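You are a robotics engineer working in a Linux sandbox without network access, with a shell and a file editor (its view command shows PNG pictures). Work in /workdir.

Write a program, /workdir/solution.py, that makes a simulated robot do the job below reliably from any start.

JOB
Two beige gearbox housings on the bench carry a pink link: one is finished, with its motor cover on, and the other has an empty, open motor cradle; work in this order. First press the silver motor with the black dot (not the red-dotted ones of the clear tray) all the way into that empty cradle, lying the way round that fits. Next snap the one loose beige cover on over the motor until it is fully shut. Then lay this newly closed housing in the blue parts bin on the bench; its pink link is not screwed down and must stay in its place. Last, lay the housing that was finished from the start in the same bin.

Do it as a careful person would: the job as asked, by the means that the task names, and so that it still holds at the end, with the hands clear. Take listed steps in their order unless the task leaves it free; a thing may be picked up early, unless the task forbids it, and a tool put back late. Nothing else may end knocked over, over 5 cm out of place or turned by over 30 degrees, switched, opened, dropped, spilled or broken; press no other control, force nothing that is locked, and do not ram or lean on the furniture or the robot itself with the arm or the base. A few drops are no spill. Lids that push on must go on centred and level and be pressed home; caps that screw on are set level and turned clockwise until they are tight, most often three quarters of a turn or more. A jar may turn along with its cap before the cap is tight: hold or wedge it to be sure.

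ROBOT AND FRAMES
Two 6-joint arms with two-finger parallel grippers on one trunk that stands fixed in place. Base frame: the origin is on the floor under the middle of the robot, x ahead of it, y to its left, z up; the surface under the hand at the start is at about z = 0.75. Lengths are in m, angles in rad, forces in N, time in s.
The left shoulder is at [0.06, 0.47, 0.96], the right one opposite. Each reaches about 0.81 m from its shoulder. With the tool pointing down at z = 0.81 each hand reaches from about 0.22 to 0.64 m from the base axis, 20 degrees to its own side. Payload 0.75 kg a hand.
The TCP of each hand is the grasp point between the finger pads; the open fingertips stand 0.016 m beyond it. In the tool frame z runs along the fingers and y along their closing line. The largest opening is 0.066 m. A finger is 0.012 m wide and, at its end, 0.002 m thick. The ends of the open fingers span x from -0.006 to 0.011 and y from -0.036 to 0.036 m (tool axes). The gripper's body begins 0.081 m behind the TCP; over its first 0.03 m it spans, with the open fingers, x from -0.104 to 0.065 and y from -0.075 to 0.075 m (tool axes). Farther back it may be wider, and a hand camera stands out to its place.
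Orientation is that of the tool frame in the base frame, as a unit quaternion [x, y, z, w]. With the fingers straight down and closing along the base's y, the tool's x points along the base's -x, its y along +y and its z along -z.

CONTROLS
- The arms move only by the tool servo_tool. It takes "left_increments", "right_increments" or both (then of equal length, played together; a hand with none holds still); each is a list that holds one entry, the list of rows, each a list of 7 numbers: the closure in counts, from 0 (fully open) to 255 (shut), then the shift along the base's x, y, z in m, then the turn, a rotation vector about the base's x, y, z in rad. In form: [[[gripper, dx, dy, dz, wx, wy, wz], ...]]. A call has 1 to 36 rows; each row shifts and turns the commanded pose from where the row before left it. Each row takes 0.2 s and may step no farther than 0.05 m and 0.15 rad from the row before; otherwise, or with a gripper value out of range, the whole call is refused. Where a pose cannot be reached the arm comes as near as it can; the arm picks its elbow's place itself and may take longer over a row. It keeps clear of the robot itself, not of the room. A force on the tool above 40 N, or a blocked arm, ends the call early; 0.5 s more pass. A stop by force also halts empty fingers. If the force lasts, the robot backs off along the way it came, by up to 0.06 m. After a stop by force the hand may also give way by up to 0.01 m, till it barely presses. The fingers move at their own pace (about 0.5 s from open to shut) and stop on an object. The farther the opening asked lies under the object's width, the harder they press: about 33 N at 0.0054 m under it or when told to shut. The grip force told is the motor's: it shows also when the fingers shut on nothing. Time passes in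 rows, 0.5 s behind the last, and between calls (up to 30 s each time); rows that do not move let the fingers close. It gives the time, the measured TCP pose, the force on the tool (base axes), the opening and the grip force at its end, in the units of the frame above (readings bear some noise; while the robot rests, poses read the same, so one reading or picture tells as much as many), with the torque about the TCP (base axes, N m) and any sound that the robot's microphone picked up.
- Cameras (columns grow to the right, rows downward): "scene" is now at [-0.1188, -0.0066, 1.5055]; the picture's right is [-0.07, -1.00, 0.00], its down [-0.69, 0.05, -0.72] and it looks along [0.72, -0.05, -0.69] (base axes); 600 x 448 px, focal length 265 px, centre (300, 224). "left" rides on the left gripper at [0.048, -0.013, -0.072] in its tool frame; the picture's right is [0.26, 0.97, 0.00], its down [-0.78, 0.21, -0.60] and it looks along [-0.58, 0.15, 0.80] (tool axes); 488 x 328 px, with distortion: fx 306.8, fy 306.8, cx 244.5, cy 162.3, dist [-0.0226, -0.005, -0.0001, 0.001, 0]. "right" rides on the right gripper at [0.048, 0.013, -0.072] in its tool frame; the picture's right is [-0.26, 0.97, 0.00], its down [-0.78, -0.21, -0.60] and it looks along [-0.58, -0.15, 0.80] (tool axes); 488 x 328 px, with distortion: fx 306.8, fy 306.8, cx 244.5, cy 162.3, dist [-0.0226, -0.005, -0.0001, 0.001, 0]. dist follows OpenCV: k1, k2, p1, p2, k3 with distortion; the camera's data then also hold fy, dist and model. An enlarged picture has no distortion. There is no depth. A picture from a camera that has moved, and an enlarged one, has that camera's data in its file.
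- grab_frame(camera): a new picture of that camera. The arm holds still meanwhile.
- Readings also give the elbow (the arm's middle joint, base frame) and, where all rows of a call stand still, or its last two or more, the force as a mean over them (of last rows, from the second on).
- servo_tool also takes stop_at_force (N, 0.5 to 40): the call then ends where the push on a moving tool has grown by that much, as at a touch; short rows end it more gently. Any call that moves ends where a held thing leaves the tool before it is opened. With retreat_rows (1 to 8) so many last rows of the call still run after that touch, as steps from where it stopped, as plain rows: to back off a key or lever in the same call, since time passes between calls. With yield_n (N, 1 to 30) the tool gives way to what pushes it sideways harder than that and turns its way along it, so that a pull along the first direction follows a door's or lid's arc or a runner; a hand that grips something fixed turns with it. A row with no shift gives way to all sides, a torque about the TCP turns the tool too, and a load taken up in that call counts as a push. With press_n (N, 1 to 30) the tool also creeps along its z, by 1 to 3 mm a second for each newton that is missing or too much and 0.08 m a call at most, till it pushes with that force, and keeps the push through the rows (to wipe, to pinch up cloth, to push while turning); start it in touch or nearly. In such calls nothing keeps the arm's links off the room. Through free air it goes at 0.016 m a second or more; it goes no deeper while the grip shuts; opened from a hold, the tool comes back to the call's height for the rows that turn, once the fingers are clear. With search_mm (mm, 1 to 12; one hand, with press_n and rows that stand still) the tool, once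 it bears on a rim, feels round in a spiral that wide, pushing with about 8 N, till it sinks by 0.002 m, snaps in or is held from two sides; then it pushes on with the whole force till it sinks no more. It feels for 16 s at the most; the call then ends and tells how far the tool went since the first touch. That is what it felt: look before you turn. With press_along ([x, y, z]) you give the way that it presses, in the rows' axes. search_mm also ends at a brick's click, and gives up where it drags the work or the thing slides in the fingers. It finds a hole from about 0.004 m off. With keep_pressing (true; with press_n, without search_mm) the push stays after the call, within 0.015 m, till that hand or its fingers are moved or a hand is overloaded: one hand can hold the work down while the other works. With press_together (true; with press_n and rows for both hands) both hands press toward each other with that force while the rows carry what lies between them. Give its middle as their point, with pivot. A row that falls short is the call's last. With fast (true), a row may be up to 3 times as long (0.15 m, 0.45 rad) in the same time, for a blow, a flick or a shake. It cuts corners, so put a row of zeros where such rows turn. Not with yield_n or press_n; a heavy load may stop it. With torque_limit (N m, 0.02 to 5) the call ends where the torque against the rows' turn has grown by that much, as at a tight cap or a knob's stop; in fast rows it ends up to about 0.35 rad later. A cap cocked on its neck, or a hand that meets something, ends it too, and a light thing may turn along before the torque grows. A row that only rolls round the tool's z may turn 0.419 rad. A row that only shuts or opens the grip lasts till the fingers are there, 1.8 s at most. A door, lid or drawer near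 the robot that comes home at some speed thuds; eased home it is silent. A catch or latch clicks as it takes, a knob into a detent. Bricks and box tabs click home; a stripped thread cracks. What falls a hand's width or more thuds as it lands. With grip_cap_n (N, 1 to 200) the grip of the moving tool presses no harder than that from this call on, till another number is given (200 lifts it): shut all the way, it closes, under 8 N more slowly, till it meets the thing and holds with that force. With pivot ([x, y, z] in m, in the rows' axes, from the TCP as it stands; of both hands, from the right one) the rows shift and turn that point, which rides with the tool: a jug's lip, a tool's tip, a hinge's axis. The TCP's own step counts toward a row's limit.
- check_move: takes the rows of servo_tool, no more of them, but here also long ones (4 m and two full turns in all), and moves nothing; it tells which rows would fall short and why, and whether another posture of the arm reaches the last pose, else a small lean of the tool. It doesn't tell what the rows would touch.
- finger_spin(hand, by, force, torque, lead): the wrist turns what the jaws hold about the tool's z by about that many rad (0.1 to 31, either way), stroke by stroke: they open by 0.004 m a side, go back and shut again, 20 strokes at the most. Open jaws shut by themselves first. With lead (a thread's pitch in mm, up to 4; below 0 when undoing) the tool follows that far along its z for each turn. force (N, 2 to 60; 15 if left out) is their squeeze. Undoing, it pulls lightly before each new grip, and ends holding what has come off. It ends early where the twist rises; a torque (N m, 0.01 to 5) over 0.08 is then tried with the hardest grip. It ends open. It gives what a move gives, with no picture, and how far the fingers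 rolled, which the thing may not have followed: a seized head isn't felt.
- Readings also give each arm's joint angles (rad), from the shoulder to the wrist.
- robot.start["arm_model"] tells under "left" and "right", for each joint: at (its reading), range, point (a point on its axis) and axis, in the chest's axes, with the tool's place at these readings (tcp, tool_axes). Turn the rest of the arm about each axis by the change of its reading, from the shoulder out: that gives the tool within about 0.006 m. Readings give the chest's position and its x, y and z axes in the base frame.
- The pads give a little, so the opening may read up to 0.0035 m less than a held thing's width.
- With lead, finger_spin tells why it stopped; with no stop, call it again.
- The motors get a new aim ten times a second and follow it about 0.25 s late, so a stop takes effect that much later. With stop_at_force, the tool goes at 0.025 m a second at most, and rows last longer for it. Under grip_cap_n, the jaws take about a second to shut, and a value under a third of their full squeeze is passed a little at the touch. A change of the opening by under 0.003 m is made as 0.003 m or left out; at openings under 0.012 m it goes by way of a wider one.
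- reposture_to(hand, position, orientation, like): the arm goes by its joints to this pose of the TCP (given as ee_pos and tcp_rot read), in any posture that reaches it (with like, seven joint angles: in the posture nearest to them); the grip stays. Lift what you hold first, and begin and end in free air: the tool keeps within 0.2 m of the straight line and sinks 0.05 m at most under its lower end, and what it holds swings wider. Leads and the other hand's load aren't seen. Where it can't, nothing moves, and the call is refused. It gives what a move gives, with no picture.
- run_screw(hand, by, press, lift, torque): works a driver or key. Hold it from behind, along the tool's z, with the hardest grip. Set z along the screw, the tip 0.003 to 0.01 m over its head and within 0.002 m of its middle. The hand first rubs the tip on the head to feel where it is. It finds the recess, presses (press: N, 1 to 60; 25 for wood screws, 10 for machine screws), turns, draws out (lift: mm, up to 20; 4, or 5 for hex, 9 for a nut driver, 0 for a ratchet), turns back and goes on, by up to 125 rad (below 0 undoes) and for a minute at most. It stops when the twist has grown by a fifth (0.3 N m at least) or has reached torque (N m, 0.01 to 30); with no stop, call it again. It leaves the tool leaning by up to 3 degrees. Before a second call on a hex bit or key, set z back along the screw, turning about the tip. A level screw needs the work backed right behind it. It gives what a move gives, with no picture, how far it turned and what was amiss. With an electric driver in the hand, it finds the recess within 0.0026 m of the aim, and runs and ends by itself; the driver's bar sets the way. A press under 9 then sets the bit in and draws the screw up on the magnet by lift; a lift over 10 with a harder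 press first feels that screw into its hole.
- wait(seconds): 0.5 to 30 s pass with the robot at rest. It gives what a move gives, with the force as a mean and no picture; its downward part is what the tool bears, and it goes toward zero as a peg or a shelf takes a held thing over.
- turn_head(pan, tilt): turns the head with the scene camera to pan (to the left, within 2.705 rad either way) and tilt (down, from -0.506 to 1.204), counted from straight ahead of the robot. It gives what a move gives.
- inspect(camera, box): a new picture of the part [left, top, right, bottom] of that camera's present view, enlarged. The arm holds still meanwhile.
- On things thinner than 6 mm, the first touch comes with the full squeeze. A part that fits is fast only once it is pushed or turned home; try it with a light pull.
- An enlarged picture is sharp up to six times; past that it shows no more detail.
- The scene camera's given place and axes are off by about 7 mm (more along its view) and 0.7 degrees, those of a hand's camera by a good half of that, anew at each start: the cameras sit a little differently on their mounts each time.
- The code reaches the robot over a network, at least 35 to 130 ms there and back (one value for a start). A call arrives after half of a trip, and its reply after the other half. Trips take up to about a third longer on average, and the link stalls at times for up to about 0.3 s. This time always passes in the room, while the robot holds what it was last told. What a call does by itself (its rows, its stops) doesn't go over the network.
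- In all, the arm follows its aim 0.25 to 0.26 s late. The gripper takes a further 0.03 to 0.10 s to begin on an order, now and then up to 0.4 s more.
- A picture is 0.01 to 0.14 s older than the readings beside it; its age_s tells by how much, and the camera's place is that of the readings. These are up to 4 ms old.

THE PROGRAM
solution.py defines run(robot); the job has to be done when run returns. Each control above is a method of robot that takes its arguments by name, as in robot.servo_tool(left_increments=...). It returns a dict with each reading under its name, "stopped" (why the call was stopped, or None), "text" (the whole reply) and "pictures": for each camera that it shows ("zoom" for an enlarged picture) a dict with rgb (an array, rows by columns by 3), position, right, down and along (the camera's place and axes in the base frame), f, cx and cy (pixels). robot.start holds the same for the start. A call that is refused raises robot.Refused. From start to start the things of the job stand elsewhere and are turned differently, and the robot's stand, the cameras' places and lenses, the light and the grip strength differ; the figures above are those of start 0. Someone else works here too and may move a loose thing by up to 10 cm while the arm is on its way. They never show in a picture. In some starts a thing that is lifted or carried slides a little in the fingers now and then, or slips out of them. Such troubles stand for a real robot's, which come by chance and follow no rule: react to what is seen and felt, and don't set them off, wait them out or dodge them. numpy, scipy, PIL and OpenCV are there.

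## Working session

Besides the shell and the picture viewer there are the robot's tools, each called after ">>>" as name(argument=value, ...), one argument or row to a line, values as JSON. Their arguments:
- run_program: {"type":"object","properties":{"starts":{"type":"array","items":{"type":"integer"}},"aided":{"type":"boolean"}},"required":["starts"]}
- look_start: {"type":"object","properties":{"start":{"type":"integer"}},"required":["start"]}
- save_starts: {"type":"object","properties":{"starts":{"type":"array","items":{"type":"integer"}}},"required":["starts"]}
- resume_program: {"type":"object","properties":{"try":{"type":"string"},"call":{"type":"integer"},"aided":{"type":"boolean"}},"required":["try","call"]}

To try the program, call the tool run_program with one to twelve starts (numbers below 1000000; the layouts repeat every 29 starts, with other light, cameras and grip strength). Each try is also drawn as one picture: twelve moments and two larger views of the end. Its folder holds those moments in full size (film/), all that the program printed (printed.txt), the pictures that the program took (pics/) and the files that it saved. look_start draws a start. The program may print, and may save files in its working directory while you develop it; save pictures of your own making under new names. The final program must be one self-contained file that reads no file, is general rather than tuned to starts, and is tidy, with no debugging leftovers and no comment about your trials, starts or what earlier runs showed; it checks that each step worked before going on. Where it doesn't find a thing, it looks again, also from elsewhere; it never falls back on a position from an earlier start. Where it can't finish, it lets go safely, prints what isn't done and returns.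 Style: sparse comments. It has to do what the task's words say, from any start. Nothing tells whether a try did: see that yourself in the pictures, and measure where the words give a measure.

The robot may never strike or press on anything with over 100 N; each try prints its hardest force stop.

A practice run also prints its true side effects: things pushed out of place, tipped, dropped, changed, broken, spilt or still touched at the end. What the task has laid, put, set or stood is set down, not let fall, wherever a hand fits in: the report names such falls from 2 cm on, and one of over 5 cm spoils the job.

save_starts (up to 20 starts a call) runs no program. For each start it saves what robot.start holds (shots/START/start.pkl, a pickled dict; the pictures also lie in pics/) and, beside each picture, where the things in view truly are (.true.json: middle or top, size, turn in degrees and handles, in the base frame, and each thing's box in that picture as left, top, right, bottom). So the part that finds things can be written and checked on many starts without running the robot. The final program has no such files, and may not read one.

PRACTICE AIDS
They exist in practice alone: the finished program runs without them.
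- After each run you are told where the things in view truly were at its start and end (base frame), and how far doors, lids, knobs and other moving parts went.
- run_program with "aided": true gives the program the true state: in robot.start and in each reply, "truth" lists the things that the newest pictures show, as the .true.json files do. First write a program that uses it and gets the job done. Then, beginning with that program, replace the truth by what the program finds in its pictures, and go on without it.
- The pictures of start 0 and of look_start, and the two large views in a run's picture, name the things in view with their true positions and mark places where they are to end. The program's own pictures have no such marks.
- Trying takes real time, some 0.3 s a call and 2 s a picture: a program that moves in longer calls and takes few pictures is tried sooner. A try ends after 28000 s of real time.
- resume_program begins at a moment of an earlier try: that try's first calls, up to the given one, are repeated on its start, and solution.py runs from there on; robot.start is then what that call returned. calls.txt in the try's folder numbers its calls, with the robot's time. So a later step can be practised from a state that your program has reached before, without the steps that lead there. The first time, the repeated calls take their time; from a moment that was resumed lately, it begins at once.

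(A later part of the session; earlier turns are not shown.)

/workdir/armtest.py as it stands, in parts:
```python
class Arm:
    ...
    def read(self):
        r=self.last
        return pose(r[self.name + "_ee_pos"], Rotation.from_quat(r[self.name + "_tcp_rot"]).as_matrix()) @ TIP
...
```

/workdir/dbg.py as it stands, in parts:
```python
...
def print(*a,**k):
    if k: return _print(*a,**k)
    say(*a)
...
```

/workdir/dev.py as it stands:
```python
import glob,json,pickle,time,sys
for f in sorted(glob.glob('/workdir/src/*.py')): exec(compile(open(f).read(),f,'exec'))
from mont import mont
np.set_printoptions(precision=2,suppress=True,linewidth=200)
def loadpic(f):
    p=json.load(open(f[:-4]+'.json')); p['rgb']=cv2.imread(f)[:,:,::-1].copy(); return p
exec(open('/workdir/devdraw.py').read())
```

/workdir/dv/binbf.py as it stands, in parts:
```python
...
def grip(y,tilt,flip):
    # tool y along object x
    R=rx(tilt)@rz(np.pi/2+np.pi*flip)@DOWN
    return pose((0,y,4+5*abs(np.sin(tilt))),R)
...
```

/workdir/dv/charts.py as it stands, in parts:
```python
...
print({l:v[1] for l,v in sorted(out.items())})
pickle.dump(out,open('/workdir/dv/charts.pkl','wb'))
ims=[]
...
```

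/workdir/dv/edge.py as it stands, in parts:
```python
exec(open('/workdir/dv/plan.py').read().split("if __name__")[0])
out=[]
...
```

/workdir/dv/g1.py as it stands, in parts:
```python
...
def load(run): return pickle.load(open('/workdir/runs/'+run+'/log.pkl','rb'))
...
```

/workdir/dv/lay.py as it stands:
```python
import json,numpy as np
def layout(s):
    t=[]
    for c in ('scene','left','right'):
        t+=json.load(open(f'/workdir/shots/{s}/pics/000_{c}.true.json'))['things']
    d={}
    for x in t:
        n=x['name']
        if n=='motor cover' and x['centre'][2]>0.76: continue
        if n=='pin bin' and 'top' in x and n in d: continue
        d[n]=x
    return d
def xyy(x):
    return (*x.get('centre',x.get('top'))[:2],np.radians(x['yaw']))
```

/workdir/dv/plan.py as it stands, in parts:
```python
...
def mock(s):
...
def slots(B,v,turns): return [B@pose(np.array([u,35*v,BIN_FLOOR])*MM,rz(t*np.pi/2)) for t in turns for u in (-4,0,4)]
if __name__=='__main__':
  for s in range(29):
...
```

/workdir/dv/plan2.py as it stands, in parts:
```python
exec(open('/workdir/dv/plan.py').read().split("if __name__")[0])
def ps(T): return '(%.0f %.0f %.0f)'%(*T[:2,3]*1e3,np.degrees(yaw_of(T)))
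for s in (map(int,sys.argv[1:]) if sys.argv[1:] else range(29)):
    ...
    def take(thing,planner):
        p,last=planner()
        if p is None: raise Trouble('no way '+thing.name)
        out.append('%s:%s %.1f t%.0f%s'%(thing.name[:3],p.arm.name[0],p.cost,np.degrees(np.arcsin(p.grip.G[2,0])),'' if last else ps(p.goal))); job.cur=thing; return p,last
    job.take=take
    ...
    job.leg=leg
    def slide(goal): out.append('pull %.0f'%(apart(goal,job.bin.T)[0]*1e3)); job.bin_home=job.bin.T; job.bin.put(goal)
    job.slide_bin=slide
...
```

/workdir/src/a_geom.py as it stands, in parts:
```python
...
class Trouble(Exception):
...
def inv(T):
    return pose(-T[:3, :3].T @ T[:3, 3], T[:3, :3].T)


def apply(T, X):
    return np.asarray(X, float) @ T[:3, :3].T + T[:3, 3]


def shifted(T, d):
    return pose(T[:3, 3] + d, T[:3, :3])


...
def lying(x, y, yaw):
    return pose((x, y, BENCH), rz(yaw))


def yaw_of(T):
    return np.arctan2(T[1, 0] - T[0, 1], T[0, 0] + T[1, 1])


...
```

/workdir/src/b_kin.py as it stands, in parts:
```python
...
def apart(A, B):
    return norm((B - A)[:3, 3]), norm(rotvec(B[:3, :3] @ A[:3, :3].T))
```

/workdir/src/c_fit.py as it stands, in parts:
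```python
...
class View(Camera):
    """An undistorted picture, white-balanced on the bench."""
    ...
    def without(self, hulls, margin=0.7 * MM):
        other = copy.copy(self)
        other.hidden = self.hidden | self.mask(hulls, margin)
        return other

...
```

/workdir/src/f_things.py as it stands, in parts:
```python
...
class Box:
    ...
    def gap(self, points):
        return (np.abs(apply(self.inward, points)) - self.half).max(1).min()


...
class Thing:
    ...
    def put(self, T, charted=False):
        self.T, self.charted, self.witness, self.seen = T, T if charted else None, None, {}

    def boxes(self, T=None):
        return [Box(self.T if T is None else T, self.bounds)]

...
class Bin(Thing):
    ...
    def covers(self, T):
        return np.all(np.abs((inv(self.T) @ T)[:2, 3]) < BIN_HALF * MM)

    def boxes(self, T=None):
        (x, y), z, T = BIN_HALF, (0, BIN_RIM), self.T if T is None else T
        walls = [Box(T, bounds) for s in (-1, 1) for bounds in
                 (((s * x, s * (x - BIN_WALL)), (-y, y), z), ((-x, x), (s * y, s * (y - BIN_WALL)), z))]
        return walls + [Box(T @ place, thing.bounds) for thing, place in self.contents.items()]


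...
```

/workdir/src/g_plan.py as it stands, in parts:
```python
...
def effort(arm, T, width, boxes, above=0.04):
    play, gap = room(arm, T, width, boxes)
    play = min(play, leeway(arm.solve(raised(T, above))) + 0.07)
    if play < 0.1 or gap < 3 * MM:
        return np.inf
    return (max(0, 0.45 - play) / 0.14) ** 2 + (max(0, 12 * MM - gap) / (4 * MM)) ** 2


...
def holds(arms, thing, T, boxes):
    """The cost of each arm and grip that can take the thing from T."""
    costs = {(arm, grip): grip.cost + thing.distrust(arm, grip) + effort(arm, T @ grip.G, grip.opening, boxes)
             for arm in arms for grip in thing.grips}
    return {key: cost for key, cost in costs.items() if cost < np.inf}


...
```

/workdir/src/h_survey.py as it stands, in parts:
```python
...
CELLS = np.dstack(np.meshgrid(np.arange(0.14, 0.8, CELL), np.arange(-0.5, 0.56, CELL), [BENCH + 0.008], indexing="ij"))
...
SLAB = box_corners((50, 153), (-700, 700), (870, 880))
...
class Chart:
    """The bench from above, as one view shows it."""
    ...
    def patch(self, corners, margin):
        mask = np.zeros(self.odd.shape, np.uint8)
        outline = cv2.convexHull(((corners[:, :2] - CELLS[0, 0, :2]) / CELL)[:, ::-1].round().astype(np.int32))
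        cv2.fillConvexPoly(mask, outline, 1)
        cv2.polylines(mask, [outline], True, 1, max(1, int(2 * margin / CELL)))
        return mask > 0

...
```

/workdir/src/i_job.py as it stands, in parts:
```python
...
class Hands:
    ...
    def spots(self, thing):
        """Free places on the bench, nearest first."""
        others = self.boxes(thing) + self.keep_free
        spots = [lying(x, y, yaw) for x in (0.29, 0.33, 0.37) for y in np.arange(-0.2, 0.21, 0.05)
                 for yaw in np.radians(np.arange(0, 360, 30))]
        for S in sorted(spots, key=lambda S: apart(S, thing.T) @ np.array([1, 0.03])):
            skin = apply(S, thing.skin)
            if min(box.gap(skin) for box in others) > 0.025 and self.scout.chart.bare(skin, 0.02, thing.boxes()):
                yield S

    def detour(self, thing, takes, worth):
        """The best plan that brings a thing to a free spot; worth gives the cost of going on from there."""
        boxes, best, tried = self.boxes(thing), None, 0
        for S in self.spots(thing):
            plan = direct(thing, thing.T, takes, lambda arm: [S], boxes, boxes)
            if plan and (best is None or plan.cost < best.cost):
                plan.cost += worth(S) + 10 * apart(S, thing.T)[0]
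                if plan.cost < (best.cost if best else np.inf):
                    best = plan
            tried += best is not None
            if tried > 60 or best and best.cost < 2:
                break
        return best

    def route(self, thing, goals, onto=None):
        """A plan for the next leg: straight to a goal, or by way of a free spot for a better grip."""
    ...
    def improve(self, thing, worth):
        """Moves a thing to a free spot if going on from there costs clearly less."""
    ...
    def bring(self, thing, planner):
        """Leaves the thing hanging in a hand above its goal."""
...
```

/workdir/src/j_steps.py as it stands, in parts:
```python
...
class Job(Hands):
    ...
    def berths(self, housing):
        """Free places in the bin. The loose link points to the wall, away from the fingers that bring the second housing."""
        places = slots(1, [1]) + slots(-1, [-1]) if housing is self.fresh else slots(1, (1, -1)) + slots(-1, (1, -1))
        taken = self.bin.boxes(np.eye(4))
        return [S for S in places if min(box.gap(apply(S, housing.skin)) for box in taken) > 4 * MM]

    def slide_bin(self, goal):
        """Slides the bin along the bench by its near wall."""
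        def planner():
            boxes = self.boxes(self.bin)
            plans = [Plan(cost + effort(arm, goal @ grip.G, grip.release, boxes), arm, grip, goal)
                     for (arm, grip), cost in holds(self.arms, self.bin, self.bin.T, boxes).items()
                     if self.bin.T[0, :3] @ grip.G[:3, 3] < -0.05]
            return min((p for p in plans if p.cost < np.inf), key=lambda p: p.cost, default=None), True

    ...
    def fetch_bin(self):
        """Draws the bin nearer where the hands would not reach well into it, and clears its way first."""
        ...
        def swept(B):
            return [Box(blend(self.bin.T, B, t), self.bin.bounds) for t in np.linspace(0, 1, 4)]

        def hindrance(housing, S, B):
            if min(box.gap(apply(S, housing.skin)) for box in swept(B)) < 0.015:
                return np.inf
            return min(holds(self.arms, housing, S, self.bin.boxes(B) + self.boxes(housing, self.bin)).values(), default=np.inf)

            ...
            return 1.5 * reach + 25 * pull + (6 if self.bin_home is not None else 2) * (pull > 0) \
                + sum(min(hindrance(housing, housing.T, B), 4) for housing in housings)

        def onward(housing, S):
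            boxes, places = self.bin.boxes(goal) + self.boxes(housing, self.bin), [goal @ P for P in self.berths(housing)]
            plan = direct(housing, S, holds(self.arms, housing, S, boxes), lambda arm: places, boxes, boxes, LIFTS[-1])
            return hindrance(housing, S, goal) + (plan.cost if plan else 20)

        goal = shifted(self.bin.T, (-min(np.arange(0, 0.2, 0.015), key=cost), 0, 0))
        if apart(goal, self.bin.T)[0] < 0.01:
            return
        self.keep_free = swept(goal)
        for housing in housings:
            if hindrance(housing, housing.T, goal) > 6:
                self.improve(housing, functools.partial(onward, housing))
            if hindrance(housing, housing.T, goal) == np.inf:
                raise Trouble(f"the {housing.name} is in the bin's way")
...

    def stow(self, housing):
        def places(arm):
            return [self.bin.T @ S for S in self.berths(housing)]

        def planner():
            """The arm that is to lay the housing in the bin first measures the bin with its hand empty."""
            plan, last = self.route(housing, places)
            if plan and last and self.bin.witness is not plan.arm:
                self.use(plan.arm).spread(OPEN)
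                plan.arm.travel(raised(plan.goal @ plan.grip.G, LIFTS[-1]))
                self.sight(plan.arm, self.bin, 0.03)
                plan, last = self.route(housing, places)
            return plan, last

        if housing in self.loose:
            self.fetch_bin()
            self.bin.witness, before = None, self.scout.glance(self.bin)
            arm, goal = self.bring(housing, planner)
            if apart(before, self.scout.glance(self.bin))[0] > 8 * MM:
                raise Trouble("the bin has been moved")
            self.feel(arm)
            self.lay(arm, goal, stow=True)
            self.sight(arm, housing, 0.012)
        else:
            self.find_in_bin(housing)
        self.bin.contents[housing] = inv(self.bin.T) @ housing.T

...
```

View /workdir/v/a.png

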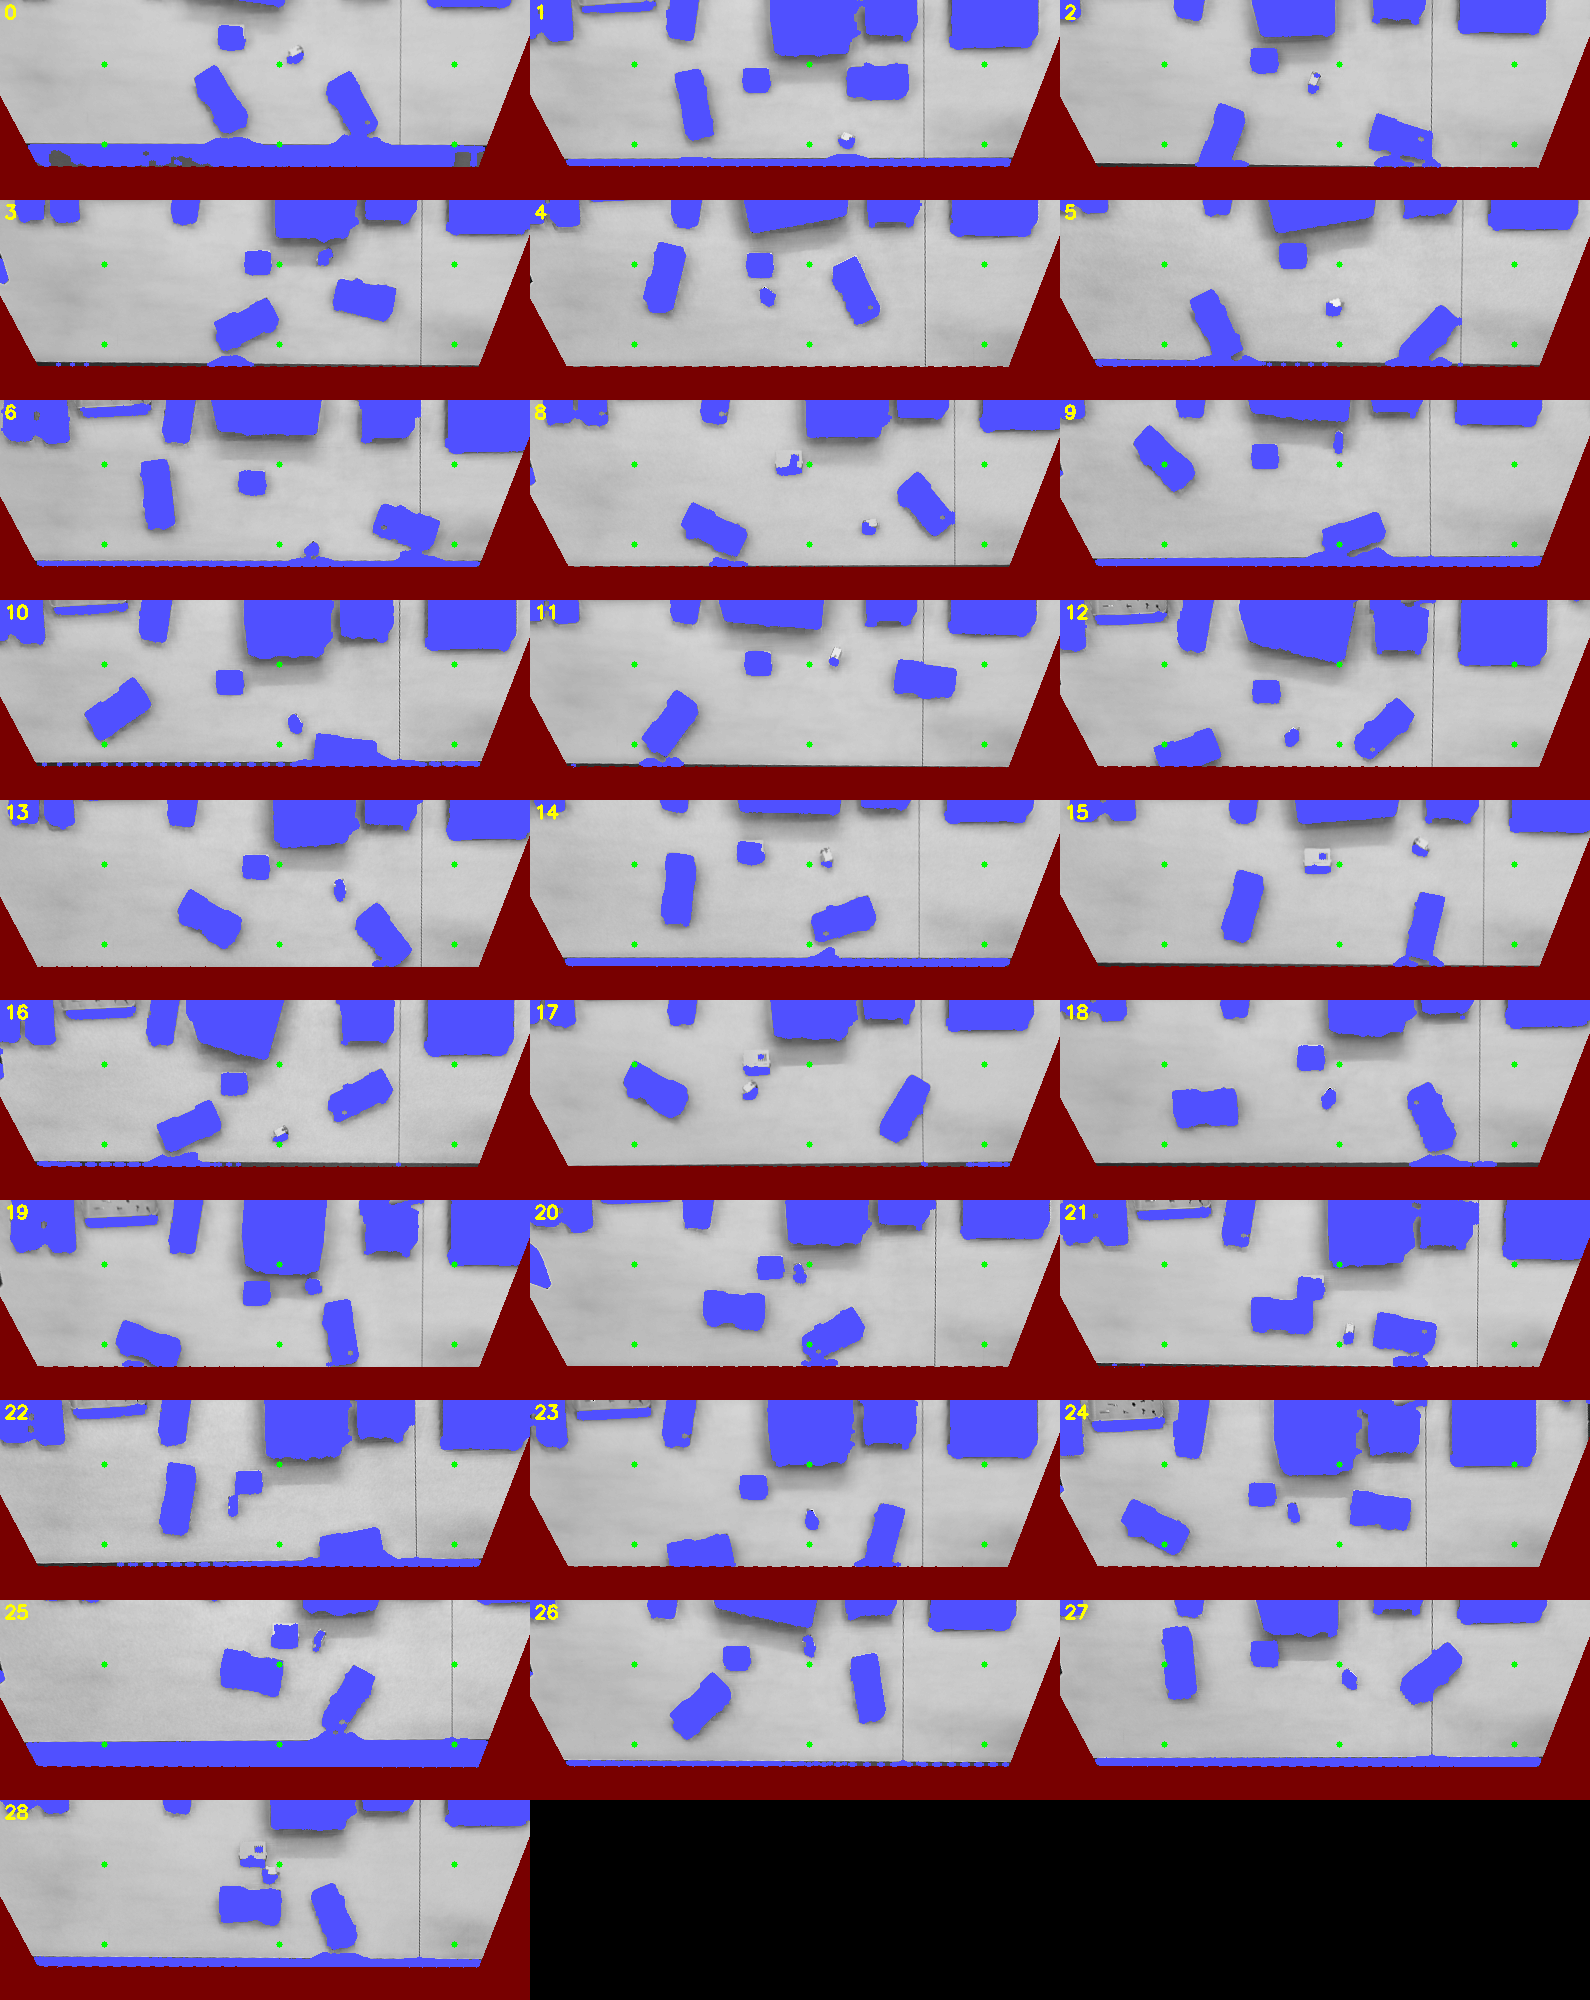

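```bash
cd /workdir && cat > dv/plan3.py <<'E'
exec(open('/workdir/dv/plan.py').read().split("if __name__")[0])
def ps(T): return '(%.0f %.0f %.0f)'%(*T[:2,3]*1e3,np.degrees(yaw_of(T)))
CH=pickle.load(open('/workdir/dv/charts.pkl','rb'))
def setup(s,seed,gone=True):
    job=mock(s); r=CH.get(s,CH[1])[0]; c=Chart(View(r,r['T'],r['white']).without([SLAB]))
    edge=0.262 if s in (0,25) else 0.225
    c.odd[(CELLS[...,0]>edge+0.002)&(CELLS[...,0]<0.4)]=False
    for t in (job.fresh,job.finished,job.motor,job.cover):
        m=c.patch(apply(t.T,t.skin),0.028)&(CELLS[...,0]>edge); c.odd[m]=False
    c.odd[c.patch(apply(job.bin.T,job.bin.skin),0.03)]=False
    job.scout.chart=c; job.scout.survey=lambda *a:[]
    if gone: job.loose=[job.bin,job.fresh,job.finished]
    rng=np.random.default_rng(seed*100+s)
    if seed:
        for t in job.loose[1:]:
            far=0.1 if rng.random()<0.5 else 0.025 if t is job.fresh else 0
            for _ in range(100):
                a=rng.uniform(0,7); d=far*rng.uniform(0.4,1)
                S=lying(t.T[0,3]+d*np.cos(a),t.T[1,3]+d*np.sin(a),yaw_of(t.T)+rng.normal()*3*far)
                sk=apply(S,t.skin)
                if S[0,3]>edge+0.01 and S[0,3]<0.47 and min(b.gap(sk) for b in job.boxes(t))>0.015 and not job.bin.covers(S) and not (c.odd&c.patch(sk,0.005)&(CELLS[...,0]>0.3)).any():
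                    t.put(S); break
    return job
def sim(job):
    out=[]
    def take(thing,planner):
        p,last=planner()
        if p is None: raise Trouble('no way '+thing.name)
        out.append('%s:%s %.1f t%.0f%s'%(thing.name[:3],p.arm.name[0],p.cost,np.degrees(np.arcsin(p.grip.G[2,0])),'' if last else ps(p.goal))); job.cur=thing; return p,last
    job.take=take
    def leg(p,last): job.cur.put(p.goal)
    job.leg=leg
    def slide(goal):
        if not [1 for (arm,grip),cost in holds(job.arms,job.bin,job.bin.T,job.boxes(job.bin)).items() if job.bin.T[0,:3]@grip.G[:3,3]<-0.05 and effort(arm,goal@grip.G,grip.release,job.boxes(job.bin))<np.inf]: raise Trouble('no slide')
        out.append('pull %.0f'%(apart(goal,job.bin.T)[0]*1e3)); job.bin_home=job.bin.T if job.bin_home is None else job.bin_home; job.bin.put(goal)
    job.slide_bin=slide
    return out
if __name__=='__main__':
  for seed in map(int,sys.argv[1].split(',')):
   for s in (map(int,sys.argv[2:]) if sys.argv[2:] else range(29)):
    job=setup(s,seed); out=sim(job); t0=time.time(); head='%d/%d %s %s:'%(s,seed,ps(job.fresh.T),ps(job.finished.T))
    for h in (job.fresh,job.finished):
      for attempt in range(3):
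        try:
            job.keep_free=[]
            job.fetch_bin()
            a,g=job.bring(h,lambda:job.route(h,lambda arm:[job.bin.T@S for S in job.berths(h)])); job.loose.remove(h); job.bin.contents[h]=inv(job.bin.T)@g
            break
        except Trouble as e: out.append('! '+str(e))
      else: out.append('FAILED'); break
    print(head,' | '.join(out),'%.0fs'%(time.time()-t0),flush=True)
E
export OMP_NUM_THREADS=1 OPENBLAS_NUM_THREADS=1; (timeout 560 python3 dv/plan3.py 1 > /tmp/p1.txt 2>&1 &  timeout 560 python3 dv/plan3.py 2 > /tmp/p2.txt 2>&1; wait); cat /tmp/p1.txt /tmp/p2.txt | cut -c1-220
```

```text
0/1 (324 -152 122) (342 118 122): pull 120 | hou:r 8.1 t0(330 -50 -150) | hou:l 6.6 t-7 | fin:l 4.3 t0 11s
1/1 (345 -126 4) (362 250 -95): hou:r 3.1 t0(370 -200 30) | pull 165 | hou:r 2.1 t7 | fin:l 3.1 t0 15s
2/1 (272 -190 162) (259 230 -110): pull 150 | hou:r 6.5 t0(290 -100 180) | hou:l 5.3 t14 | fin:l 4.4 t7 11s
3/1 (345 -114 -32) (289 72 27): hou:r 3.7 t0(330 -200 -120) | pull 120 | hou:r 2.0 t7 | fin:r 7.7 t14 11s
4/1 (365 -109 116) (373 201 94): hou:r 5.2 t0(370 -150 90) | pull 150 | hou:r 4.6 t14 | fin:l 3.0 t0 24s
5/1 (273 -163 -132) (289 340 -48): pull 195 | hou:r 3.4 t-7 | fin:l 5.2 t14 4s
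6/1 (291 -250 -7) (342 235 96): pull 180 | hou:r 3.2 t0 | fin:l 2.5 t0 5s
7/1 (268 -108 62) (344 310 -140): hou:r 3.4 t0(330 -200 30) | pull 165 | hou:r 2.2 t7 | fin:l 3.8 t0 8s
8/1 (327 -237 125) (339 234 -31): pull 165 | hou:r 1.5 t0 | fin:l 13.2 t20 15s
9/1 (277 -38 -165) (411 350 136): pull 135 | hou:l 2.9 t0 | fin:l 4.9 t0 5s
10/1 (235 -149 180) (397 349 -133): hou:r 9.9 t7(290 -200 180) | pull 165 | hou:r 1.8 t0 | fin:l 5.9 t0 17s
11/1 (412 -172 162) (290 273 -126): pull 165 | hou:r 7.9 t14 | fin:l 3.9 t7 4s
12/1 (354 -49 27) (326 252 -175): hou:l 9.4 t-14 | pull 90 | fin:l 4.5 t0 17s
13/1 (304 -166 90) (365 185 159): pull 90 | hou:r 3.9 t-7 | fin:l 11.8 t0(290 50 180) | fin:r 10.0 t14 29s
14/1 (294 -67 22) (344 241 -97): pull 120 | hou:r 5.8 t14 | fin:l 4.4 t0 4s
15/1 (278 -181 81) (377 254 -110): pull 195 | hou:r 2.3 t7 | fin:l 3.0 t0 4s
16/1 (274 -183 36) (280 188 -155): pull 90 | hou:r 10.2 t0(290 -100 0) | hou:l 9.0 t14 | fin:l 5.9 t0 11s
17/1 (333 -181 -114) (363 300 151): pull 195 | hou:r 2.0 t7 | fin:l 5.8 t14 4s
18/1 (315 -182 -74) (319 256 3): hou:r 4.5 t0(330 -200 -90) | pull 165 | hou:r 2.9 t0 | fin:l 13.0 t20 16s
19/1 (296 -141 99) (260 263 160): pull 75 | hou:r 5.1 t-7 | fin:l 13.7 t20 11s
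20/1 (292 -21 27) (332 171 175): hou:r 4.5 t0(330 -200 -90) | pull 195 | hou:r 2.1 t7 | fin:l 6.0 t7 22s
21/1 (267 -119 166) (311 105 179): pull 75 | hou:r 2.2 t0 | fin:r 13.1 t20 16s
22/1 (243 -137 -165) (336 190 -100): hou:r 13.1 t14(330 -200 -90) | pull 120 | hou:r 2.9 t0 | fin:l 12.7 t0(330 200 150) | fin:l 12.0 t20 29s
23/1 (279 -151 76) (312 148 20): pull 165 | hou:r 3.0 t7 | fin:l 3.3 t0 6s
24/1 (354 -109 168) (298 363 -26): hou:r 3.6 t0(370 -150 180) | pull 165 | hou:r 3.0 t7 | fin:l 6.1 t0 27s
25/1 (320 -129 56) (454 2 -35): hou:r 14.8 t20(330 100 0) | ! the finished housing is in the bin's way | ! the finished housing is in the bin's way | ! the finished housing is in the bin's way | FAILED 13s
26/1 (400 -101 139) (387 278 -117): pull 135 | hou:r 5.4 t0(290 -50 180) | hou:l 3.9 t0 | fin:l 3.8 t0 15s
27/1 (385 -125 -148) (344 237 73): pull 165 | hou:r 8.3 t14 | fin:l 3.0 t0 5s
28/1 (279 -113 -65) (257 27 21): pull 105 | hou:r 2.5 t7 | fin:r 6.5 t14 4s
0/2 (331 -150 121) (342 118 122): pull 120 | hou:r 8.1 t0(330 -50 -150) | hou:l 6.6 t-7 | fin:l 4.3 t0 11s
1/2 (349 -149 -2) (315 223 -80): hou:r 2.8 t0(370 -200 30) | pull 165 | hou:r 2.1 t7 | fin:l 3.3 t0 15s
2/2 (315 -145 153) (307 177 -125): ! the finished housing is in the bin's way | ! the finished housing is in the bin's way | ! the finished housing is in the bin's way | FAILED 7s
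3/2 (337 -157 -4) (364 53 13): hou:r 3.6 t0(290 -200 60) | fin:l 5.9 t0(370 100 120) | pull 165 | hou:r 2.1 t7 | fin:l 6.6 t14 37s
4/2 (379 -107 121) (397 332 82): hou:r 3.6 t0(370 -150 -90) | pull 195 | hou:r 2.4 t7 | fin:l 2.5 t0 20s
5/2 (263 -147 -130) (316 303 -43): pull 195 | hou:r 3.4 t-7 | fin:l 3.6 t0 4s
6/2 (256 -243 -17) (342 235 96): pull 180 | hou:r 3.2 t7 | fin:l 2.5 t0 4s
7/2 (252 -32 97) (244 214 -171): fin:l 10.7 t20(330 200 150) | pull 90 | hou:r 3.9 t-7 | fin:l 9.1 t14 38s
8/2 (331 -238 133) (280 199 -27): pull 165 | hou:r 1.5 t0 | fin:l 14.8 t20 14s
9/2 (305 40 -161) (411 350 136): pull 105 | hou:l 2.4 t7 | fin:l 6.2 t7 4s
10/2 (246 -124 175) (376 273 -155): hou:r 5.5 t7(290 -200 180) | pull 165 | hou:r 1.8 t0 | fin:l 5.3 t0 16s
11/2 (340 -212 179) (364 334 -108): pull 165 | hou:r 7.0 t14 | fin:l 3.2 t0 4s
12/2 (286 -70 45) (297 385 -164): pull 90 | hou:l 4.5 t7 | fin:l 5.6 t14 4s
13/2 (283 -224 130) (394 101 -179): pull 165 | hou:r 1.8 t0 | fin:l 12.9 t20 14s
14/2 (243 -73 13) (430 194 -100): pull 180 | hou:r 6.8 t14 | fin:l 2.4 t0 4s
15/2 (310 -157 79) (325 197 -106): pull 150 | hou:r 6.5 t7 | fin:l 4.4 t0 4s
16/2 (349 -166 31) (280 188 -155): pull 90 | hou:r 10.1 t0(290 -100 0) | hou:l 9.0 t14 | fin:l 5.9 t0 11s
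17/2 (332 -218 -120) (443 304 166): pull 195 | hou:r 2.0 t7 | fin:l 5.7 t7 5s
18/2 (291 -205 -65) (306 307 -24): pull 165 | hou:r 2.0 t7 | fin:l 13.2 t20 15s
19/2 (277 -101 113) (296 240 173): hou:r 2.8 t0(290 -150 90) | pull 165 | hou:r 2.2 t0 | fin:l 5.7 t0 15s
20/2 (286 -4 29) (375 109 -167): hou:r 4.7 t0(330 -200 -90) | fin:l 2.7 t0(370 150 120) | pull 195 | hou:r 2.1 t7 | fin:l 5.7 t7 53s
21/2 (253 -48 164) (368 97 -165): pull 90 | hou:r 1.9 t0 | fin:l 10.1 t0(290 100 -30) | fin:r 8.6 t-14 16s
22/2 (256 -233 164) (336 190 -100): pull 120 | hou:r 2.2 t0 | fin:l 12.7 t0(330 200 150) | fin:l 12.0 t20 27s
23/2 (247 -150 73) (233 201 11): fin:l 9.0 t0(290 200 30) | pull 150 | hou:r 2.5 t0 | fin:l 5.8 t7 33s
24/2 (333 -73 167) (298 363 -26): hou:r 4.0 t0(370 -150 180) | pull 165 | hou:r 3.0 t7 | fin:l 6.1 t0 27s
25/2 (311 -122 54) (395 66 -11): pull 120 | hou:r 2.7 t7 | fin:r 10.7 t14 17s
26/2 (363 -138 95) (320 219 -135): pull 120 | hou:r 8.4 t0(330 -100 -120) | hou:l 7.2 t14 | fin:l 2.8 t0 15s
27/2 (331 -197 -114) (400 317 95): pull 165 | hou:r 8.5 t14 | fin:l 3.0 t0 5s
28/2 (277 -111 -68) (316 54 -2): pull 105 | hou:r 2.4 t7 | fin:l 8.6 t7(290 50 0) | fin:r 7.1 t14 16s
```

```bash
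cd /workdir && cp -r src src_bak6 && python3 - <<'E'
import re
p='src/i_job.py'; s=open(p).read()
s=s.replace("for y in np.arange(-0.2, 0.21, 0.05)","for y in np.arange(-0.35, 0.36, 0.05)")
s=s.replace("            tried += best is not None\n","            tried += best is not None and best.cost < 20\n")
open(p,'w').write(s)
p='src/j_steps.py'; s=open(p).read()
old=s[s.index("        goal = shifted(self.bin.T, (-min(np.arange(0, 0.2, 0.015), key=cost), 0, 0))"):s.index("    def stow(self, housing):")]
new='''        for pull in itertools.takewhile(bool, sorted(np.arange(0, 0.2, 0.015), key=cost)):
            goal = shifted(self.bin.T, (-pull, 0, 0))
            self.keep_free = swept(goal)
            for housing in housings:
                if hindrance(housing, housing.T, goal) > 6:
                    self.improve(housing, functools.partial(onward, housing))
            self.keep_free = []
            if all(hindrance(housing, housing.T, goal) < np.inf for housing in housings):
                return self.slide_bin(goal)

'''
s=s.replace(old,new)
open(p,'w').write(s)
E
export OMP_NUM_THREADS=1 OPENBLAS_NUM_THREADS=1; (timeout 570 python3 dv/plan3.py 1,2,3,4,5,6 25 2 > /tmp/p1.txt 2>&1 &  timeout 570 python3 dv/plan3.py 0 > /tmp/p2.txt 2>&1; wait); cat /tmp/p1.txt /tmp/p2.txt | cut -c1-220
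```

```text
25/1 (320 -129 56) (454 2 -35): hou:r 3.7 t0(370 -300 120) | fin:r 13.1 t-14(370 50 -60) | pull 195 | hou:r 1.4 t0 | fin:r 8.2 t7 38s
2/1 (272 -190 162) (259 230 -110): pull 150 | hou:r 6.5 t0(290 -100 180) | hou:l 5.3 t14 | fin:l 4.4 t7 12s
25/2 (311 -122 54) (395 66 -11): pull 120 | hou:r 2.7 t7 | fin:r 10.7 t14 12s
2/2 (315 -145 153) (307 177 -125): fin:l 2.5 t0(370 250 -120) | pull 150 | hou:r 5.9 t0(290 -100 180) | hou:l 5.3 t14 | fin:l 3.1 t0 36s
25/3 (344 -79 106) (334 103 -11): hou:r 4.0 t0(370 -300 120) | pull 195 | hou:r 1.4 t0 | fin:r 9.2 t14 22s
2/3 (273 -147 162) (247 311 -100): pull 150 | hou:r 5.9 t0(290 -100 180) | hou:l 5.3 t14 | fin:l 5.2 t14 9s
25/4 (350 -81 43) (395 66 -11): hou:r 4.3 t0(370 -300 120) | pull 195 | hou:r 1.4 t0 | fin:r 8.7 t14 14s
2/4 (320 -134 172) (259 230 -110): pull 150 | hou:r 5.8 t0(290 -100 180) | hou:l 5.3 t14 | fin:l 4.4 t7 9s
25/5 (345 -122 54) (395 66 -11): hou:r 3.8 t0(370 -300 120) | pull 195 | hou:r 1.4 t0 | fin:r 8.7 t14 13s
2/5 (341 -103 153) (334 275 -88): pull 150 | hou:r 5.8 t0(290 -50 60) | hou:l 4.5 t7 | fin:l 3.8 t0 10s
25/6 (302 -158 56) (395 66 -11): pull 135 | hou:r 2.2 t0 | fin:r 9.9 t14 12s
2/6 (356 -129 179) (256 134 -112): pull 120 | hou:r 3.7 t0(290 -50 180) | hou:l 2.6 t7 | fin:l 4.6 t0 9s
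0/0 (332 -140 120) (342 118 122): pull 120 | hou:r 8.0 t0(330 -50 -150) | hou:l 6.6 t-7 | fin:l 4.3 t0 15s
1/0 (363 -139 1) (315 223 -80): hou:r 2.9 t0(370 -200 30) | pull 165 | hou:r 2.1 t7 | fin:l 3.3 t0 27s
2/0 (267 -123 163) (259 230 -110): pull 150 | hou:l 7.8 t14 | fin:l 4.4 t7 6s
3/0 (345 -164 -11) (289 72 27): hou:r 3.3 t0(330 -200 -120) | pull 120 | hou:r 2.0 t7 | fin:r 7.7 t14 20s
4/0 (363 -96 116) (390 289 76): hou:r 3.7 t0(370 -150 90) | pull 195 | hou:r 3.0 t7 | fin:l 2.5 t0 21s
5/0 (264 -170 -132) (277 248 -62): pull 195 | hou:r 3.4 t-7 | fin:l 3.5 t0 4s
6/0 (279 -253 -19) (342 235 96): pull 180 | hou:r 3.2 t7 | fin:l 2.5 t0 4s
7/0 (285 -104 54) (288 277 -167): hou:r 3.3 t0(330 -200 30) | pull 165 | hou:r 2.2 t7 | fin:l 4.6 t0 19s
8/0 (330 -225 130) (280 199 -27): pull 165 | hou:r 1.5 t0 | fin:l 14.8 t20 10s
9/0 (258 -30 -160) (411 350 136): pull 150 | hou:l 2.2 t0 | fin:l 4.3 t0 3s
10/0 (228 -126 174) (312 318 -145): hou:r 10.4 t14(290 -200 180) | pull 165 | hou:r 1.8 t0 | fin:l 6.4 t14 17s
11/0 (386 -237 173) (290 273 -126): pull 165 | hou:r 6.9 t14 | fin:l 3.9 t7 3s
12/0 (294 -85 44) (242 302 -161): pull 90 | hou:l 5.1 t14 | fin:l 9.6 t20 11s
13/0 (280 -208 128) (312 139 150): pull 135 | hou:r 2.2 t0 | fin:l 11.2 t0(290 100 30) | fin:r 10.2 t14 18s
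14/0 (285 -81 18) (344 241 -97): pull 135 | hou:r 5.2 t7 | fin:l 3.7 t0 3s
15/0 (286 -165 77) (325 197 -106): pull 180 | hou:r 2.6 t7 | fin:l 3.2 t0 4s
16/0 (343 -152 27) (280 188 -155): pull 90 | hou:r 9.9 t0(290 -100 0) | hou:l 9.0 t14 | fin:l 5.9 t0 10s
17/0 (325 -198 -121) (363 300 151): pull 195 | hou:r 2.0 t7 | fin:l 5.8 t14 3s
18/0 (302 -186 -65) (319 256 3): pull 105 | hou:r 2.5 t7 | fin:l 14.5 t0(290 150 0) | fin:r 12.9 t20 27s
19/0 (288 -121 100) (260 263 160): hou:r 2.5 t0(290 -150 90) | pull 165 | hou:r 2.2 t0 | fin:l 7.0 t0 24s
20/0 (279 -27 30) (332 171 175): hou:r 4.5 t0(330 -200 -60) | pull 195 | hou:r 2.2 t7 | fin:l 6.0 t7 24s
21/0 (278 -138 171) (311 105 179): pull 60 | hou:r 2.8 t7 | fin:r 11.7 t20 12s
22/0 (238 -151 -169) (336 190 -100): hou:r 10.6 t14(370 -250 180) | pull 120 | hou:r 1.3 t0 | fin:l 12.7 t0(330 200 150) | fin:l 12.0 t20 35s
23/0 (266 -156 75) (233 201 11): fin:l 8.9 t0(290 200 30) | pull 165 | hou:r 2.2 t0 | fin:l 5.2 t7 29s
24/0 (337 -91 173) (298 363 -26): hou:r 3.8 t0(370 -150 180) | pull 165 | hou:r 3.0 t7 | fin:l 6.1 t0 23s
25/0 (335 -125 58) (395 66 -11): hou:r 3.7 t0(370 -300 120) | pull 195 | hou:r 1.4 t0 | fin:r 8.7 t14 15s
26/0 (358 -114 99) (320 219 -135): pull 120 | hou:r 4.8 t0(290 -50 180) | hou:l 3.5 t-7 | fin:l 2.8 t0 11s
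27/0 (379 -183 -140) (400 317 95): pull 165 | hou:r 8.4 t14 | fin:l 3.0 t0 4s
28/0 (295 -110 -67) (316 54 -2): pull 90 | hou:r 2.9 t7 | fin:r 9.1 t14 12s
```

```bash
cd /workdir && cat > /tmp/e.py <<'E'
exec(open('/workdir/dv/plan.py').read().split("if __name__")[0])
CH=pickle.load(open('/workdir/dv/charts.pkl','rb'))
for l,(r,s) in sorted(CH.items()):
    c=Chart(View(r,r['T'],r['white']).without([SLAB]))
    mid=np.abs(CELLS[0,:,1])<0.35
    f=(c.odd|~c.seen)[:,mid].mean(1); g=(~c.seen)[:,mid].mean(1)
    j=mock(l)
    print(l,s,'edge %.0f'%(1e3*CELLS[np.argmax(f<0.6),0,0]),'unseen %.0f'%(1e3*CELLS[np.argmax(g<0.6),0,0]),'grey edge %.0f'%(1e3*CELLS[np.argmax(np.median(c.grey[:,mid],axis=1)>0.75*np.median(c.grey[70:110,mid])),0,0]),'min skin x fresh %.0f fin %.0f mot %.0f'%tuple(1e3*apply(t.T,t.skin)[:,0].min() for t in (j.fresh,j.finished,j.motor)))
E
python3 /tmp/e.py; export OMP_NUM_THREADS=1 OPENBLAS_NUM_THREADS=1; nohup python3 dv/plan3.py 3,4,5,6 > /tmp/p1.txt 2>&1 &
```

```text
0 87 edge 252 unseen 206 grey edge 252 min skin x fresh 264 fin 274 mot 416
1 59 edge 222 unseen 208 grey edge 224 min skin x fresh 336 fin 252 mot 234
2 60 edge 206 unseen 206 grey edge 208 min skin x fresh 219 fin 192 mot 352
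3 3 edge 206 unseen 206 grey edge 212 min skin x fresh 308 fin 239 mot 409
4 62 edge 206 unseen 206 grey edge 206 min skin x fresh 296 fin 326 mot 339
5 5 edge 208 unseen 208 grey edge 216 min skin x fresh 198 fin 211 mot 307
6 64 edge 218 unseen 206 grey edge 220 min skin x fresh 235 fin 279 mot 210
8 1023 edge 206 unseen 206 grey edge 210 min skin x fresh 264 fin 230 mot 278
9 67 edge 224 unseen 208 grey edge 226 min skin x fresh 208 fin 347 mot 432
10 1025 edge 214 unseen 208 grey edge 216 min skin x fresh 190 fin 252 mot 262
11 69 edge 206 unseen 206 grey edge 210 min skin x fresh 347 fin 223 mot 414
12 70 edge 206 unseen 206 grey edge 198 min skin x fresh 233 fin 193 mot 263
13 71 edge 206 unseen 206 grey edge 200 min skin x fresh 213 fin 254 mot 351
14 14 edge 224 unseen 206 grey edge 224 min skin x fresh 242 fin 281 mot 384
15 1030 edge 206 unseen 206 grey edge 212 min skin x fresh 222 fin 258 mot 428
16 74 edge 206 unseen 206 grey edge 216 min skin x fresh 293 fin 226 mot 250
17 75 edge 208 unseen 208 grey edge 214 min skin x fresh 257 fin 306 mot 340
18 76 edge 206 unseen 206 grey edge 214 min skin x fresh 236 fin 290 mot 322
19 77 edge 206 unseen 206 grey edge 198 min skin x fresh 223 fin 210 mot 370
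20 78 edge 208 unseen 208 grey edge 202 min skin x fresh 227 fin 295 mot 389
21 1007 edge 206 unseen 206 grey edge 208 min skin x fresh 237 fin 278 mot 263
22 80 edge 218 unseen 206 grey edge 218 min skin x fresh 196 fin 271 mot 300
23 81 edge 206 unseen 206 grey edge 206 min skin x fresh 202 fin 196 mot 289
24 82 edge 206 unseen 206 grey edge 198 min skin x fresh 298 fin 249 mot 308
25 83 edge 258 unseen 206 grey edge 260 min skin x fresh 271 fin 358 mot 434
26 84 edge 216 unseen 208 grey edge 218 min skin x fresh 294 fin 255 mot 420
27 85 edge 224 unseen 206 grey edge 226 min skin x fresh 317 fin 338 mot 346
28 86 edge 224 unseen 206 grey edge 224 min skin x fresh 229 fin 288 mot 368
```

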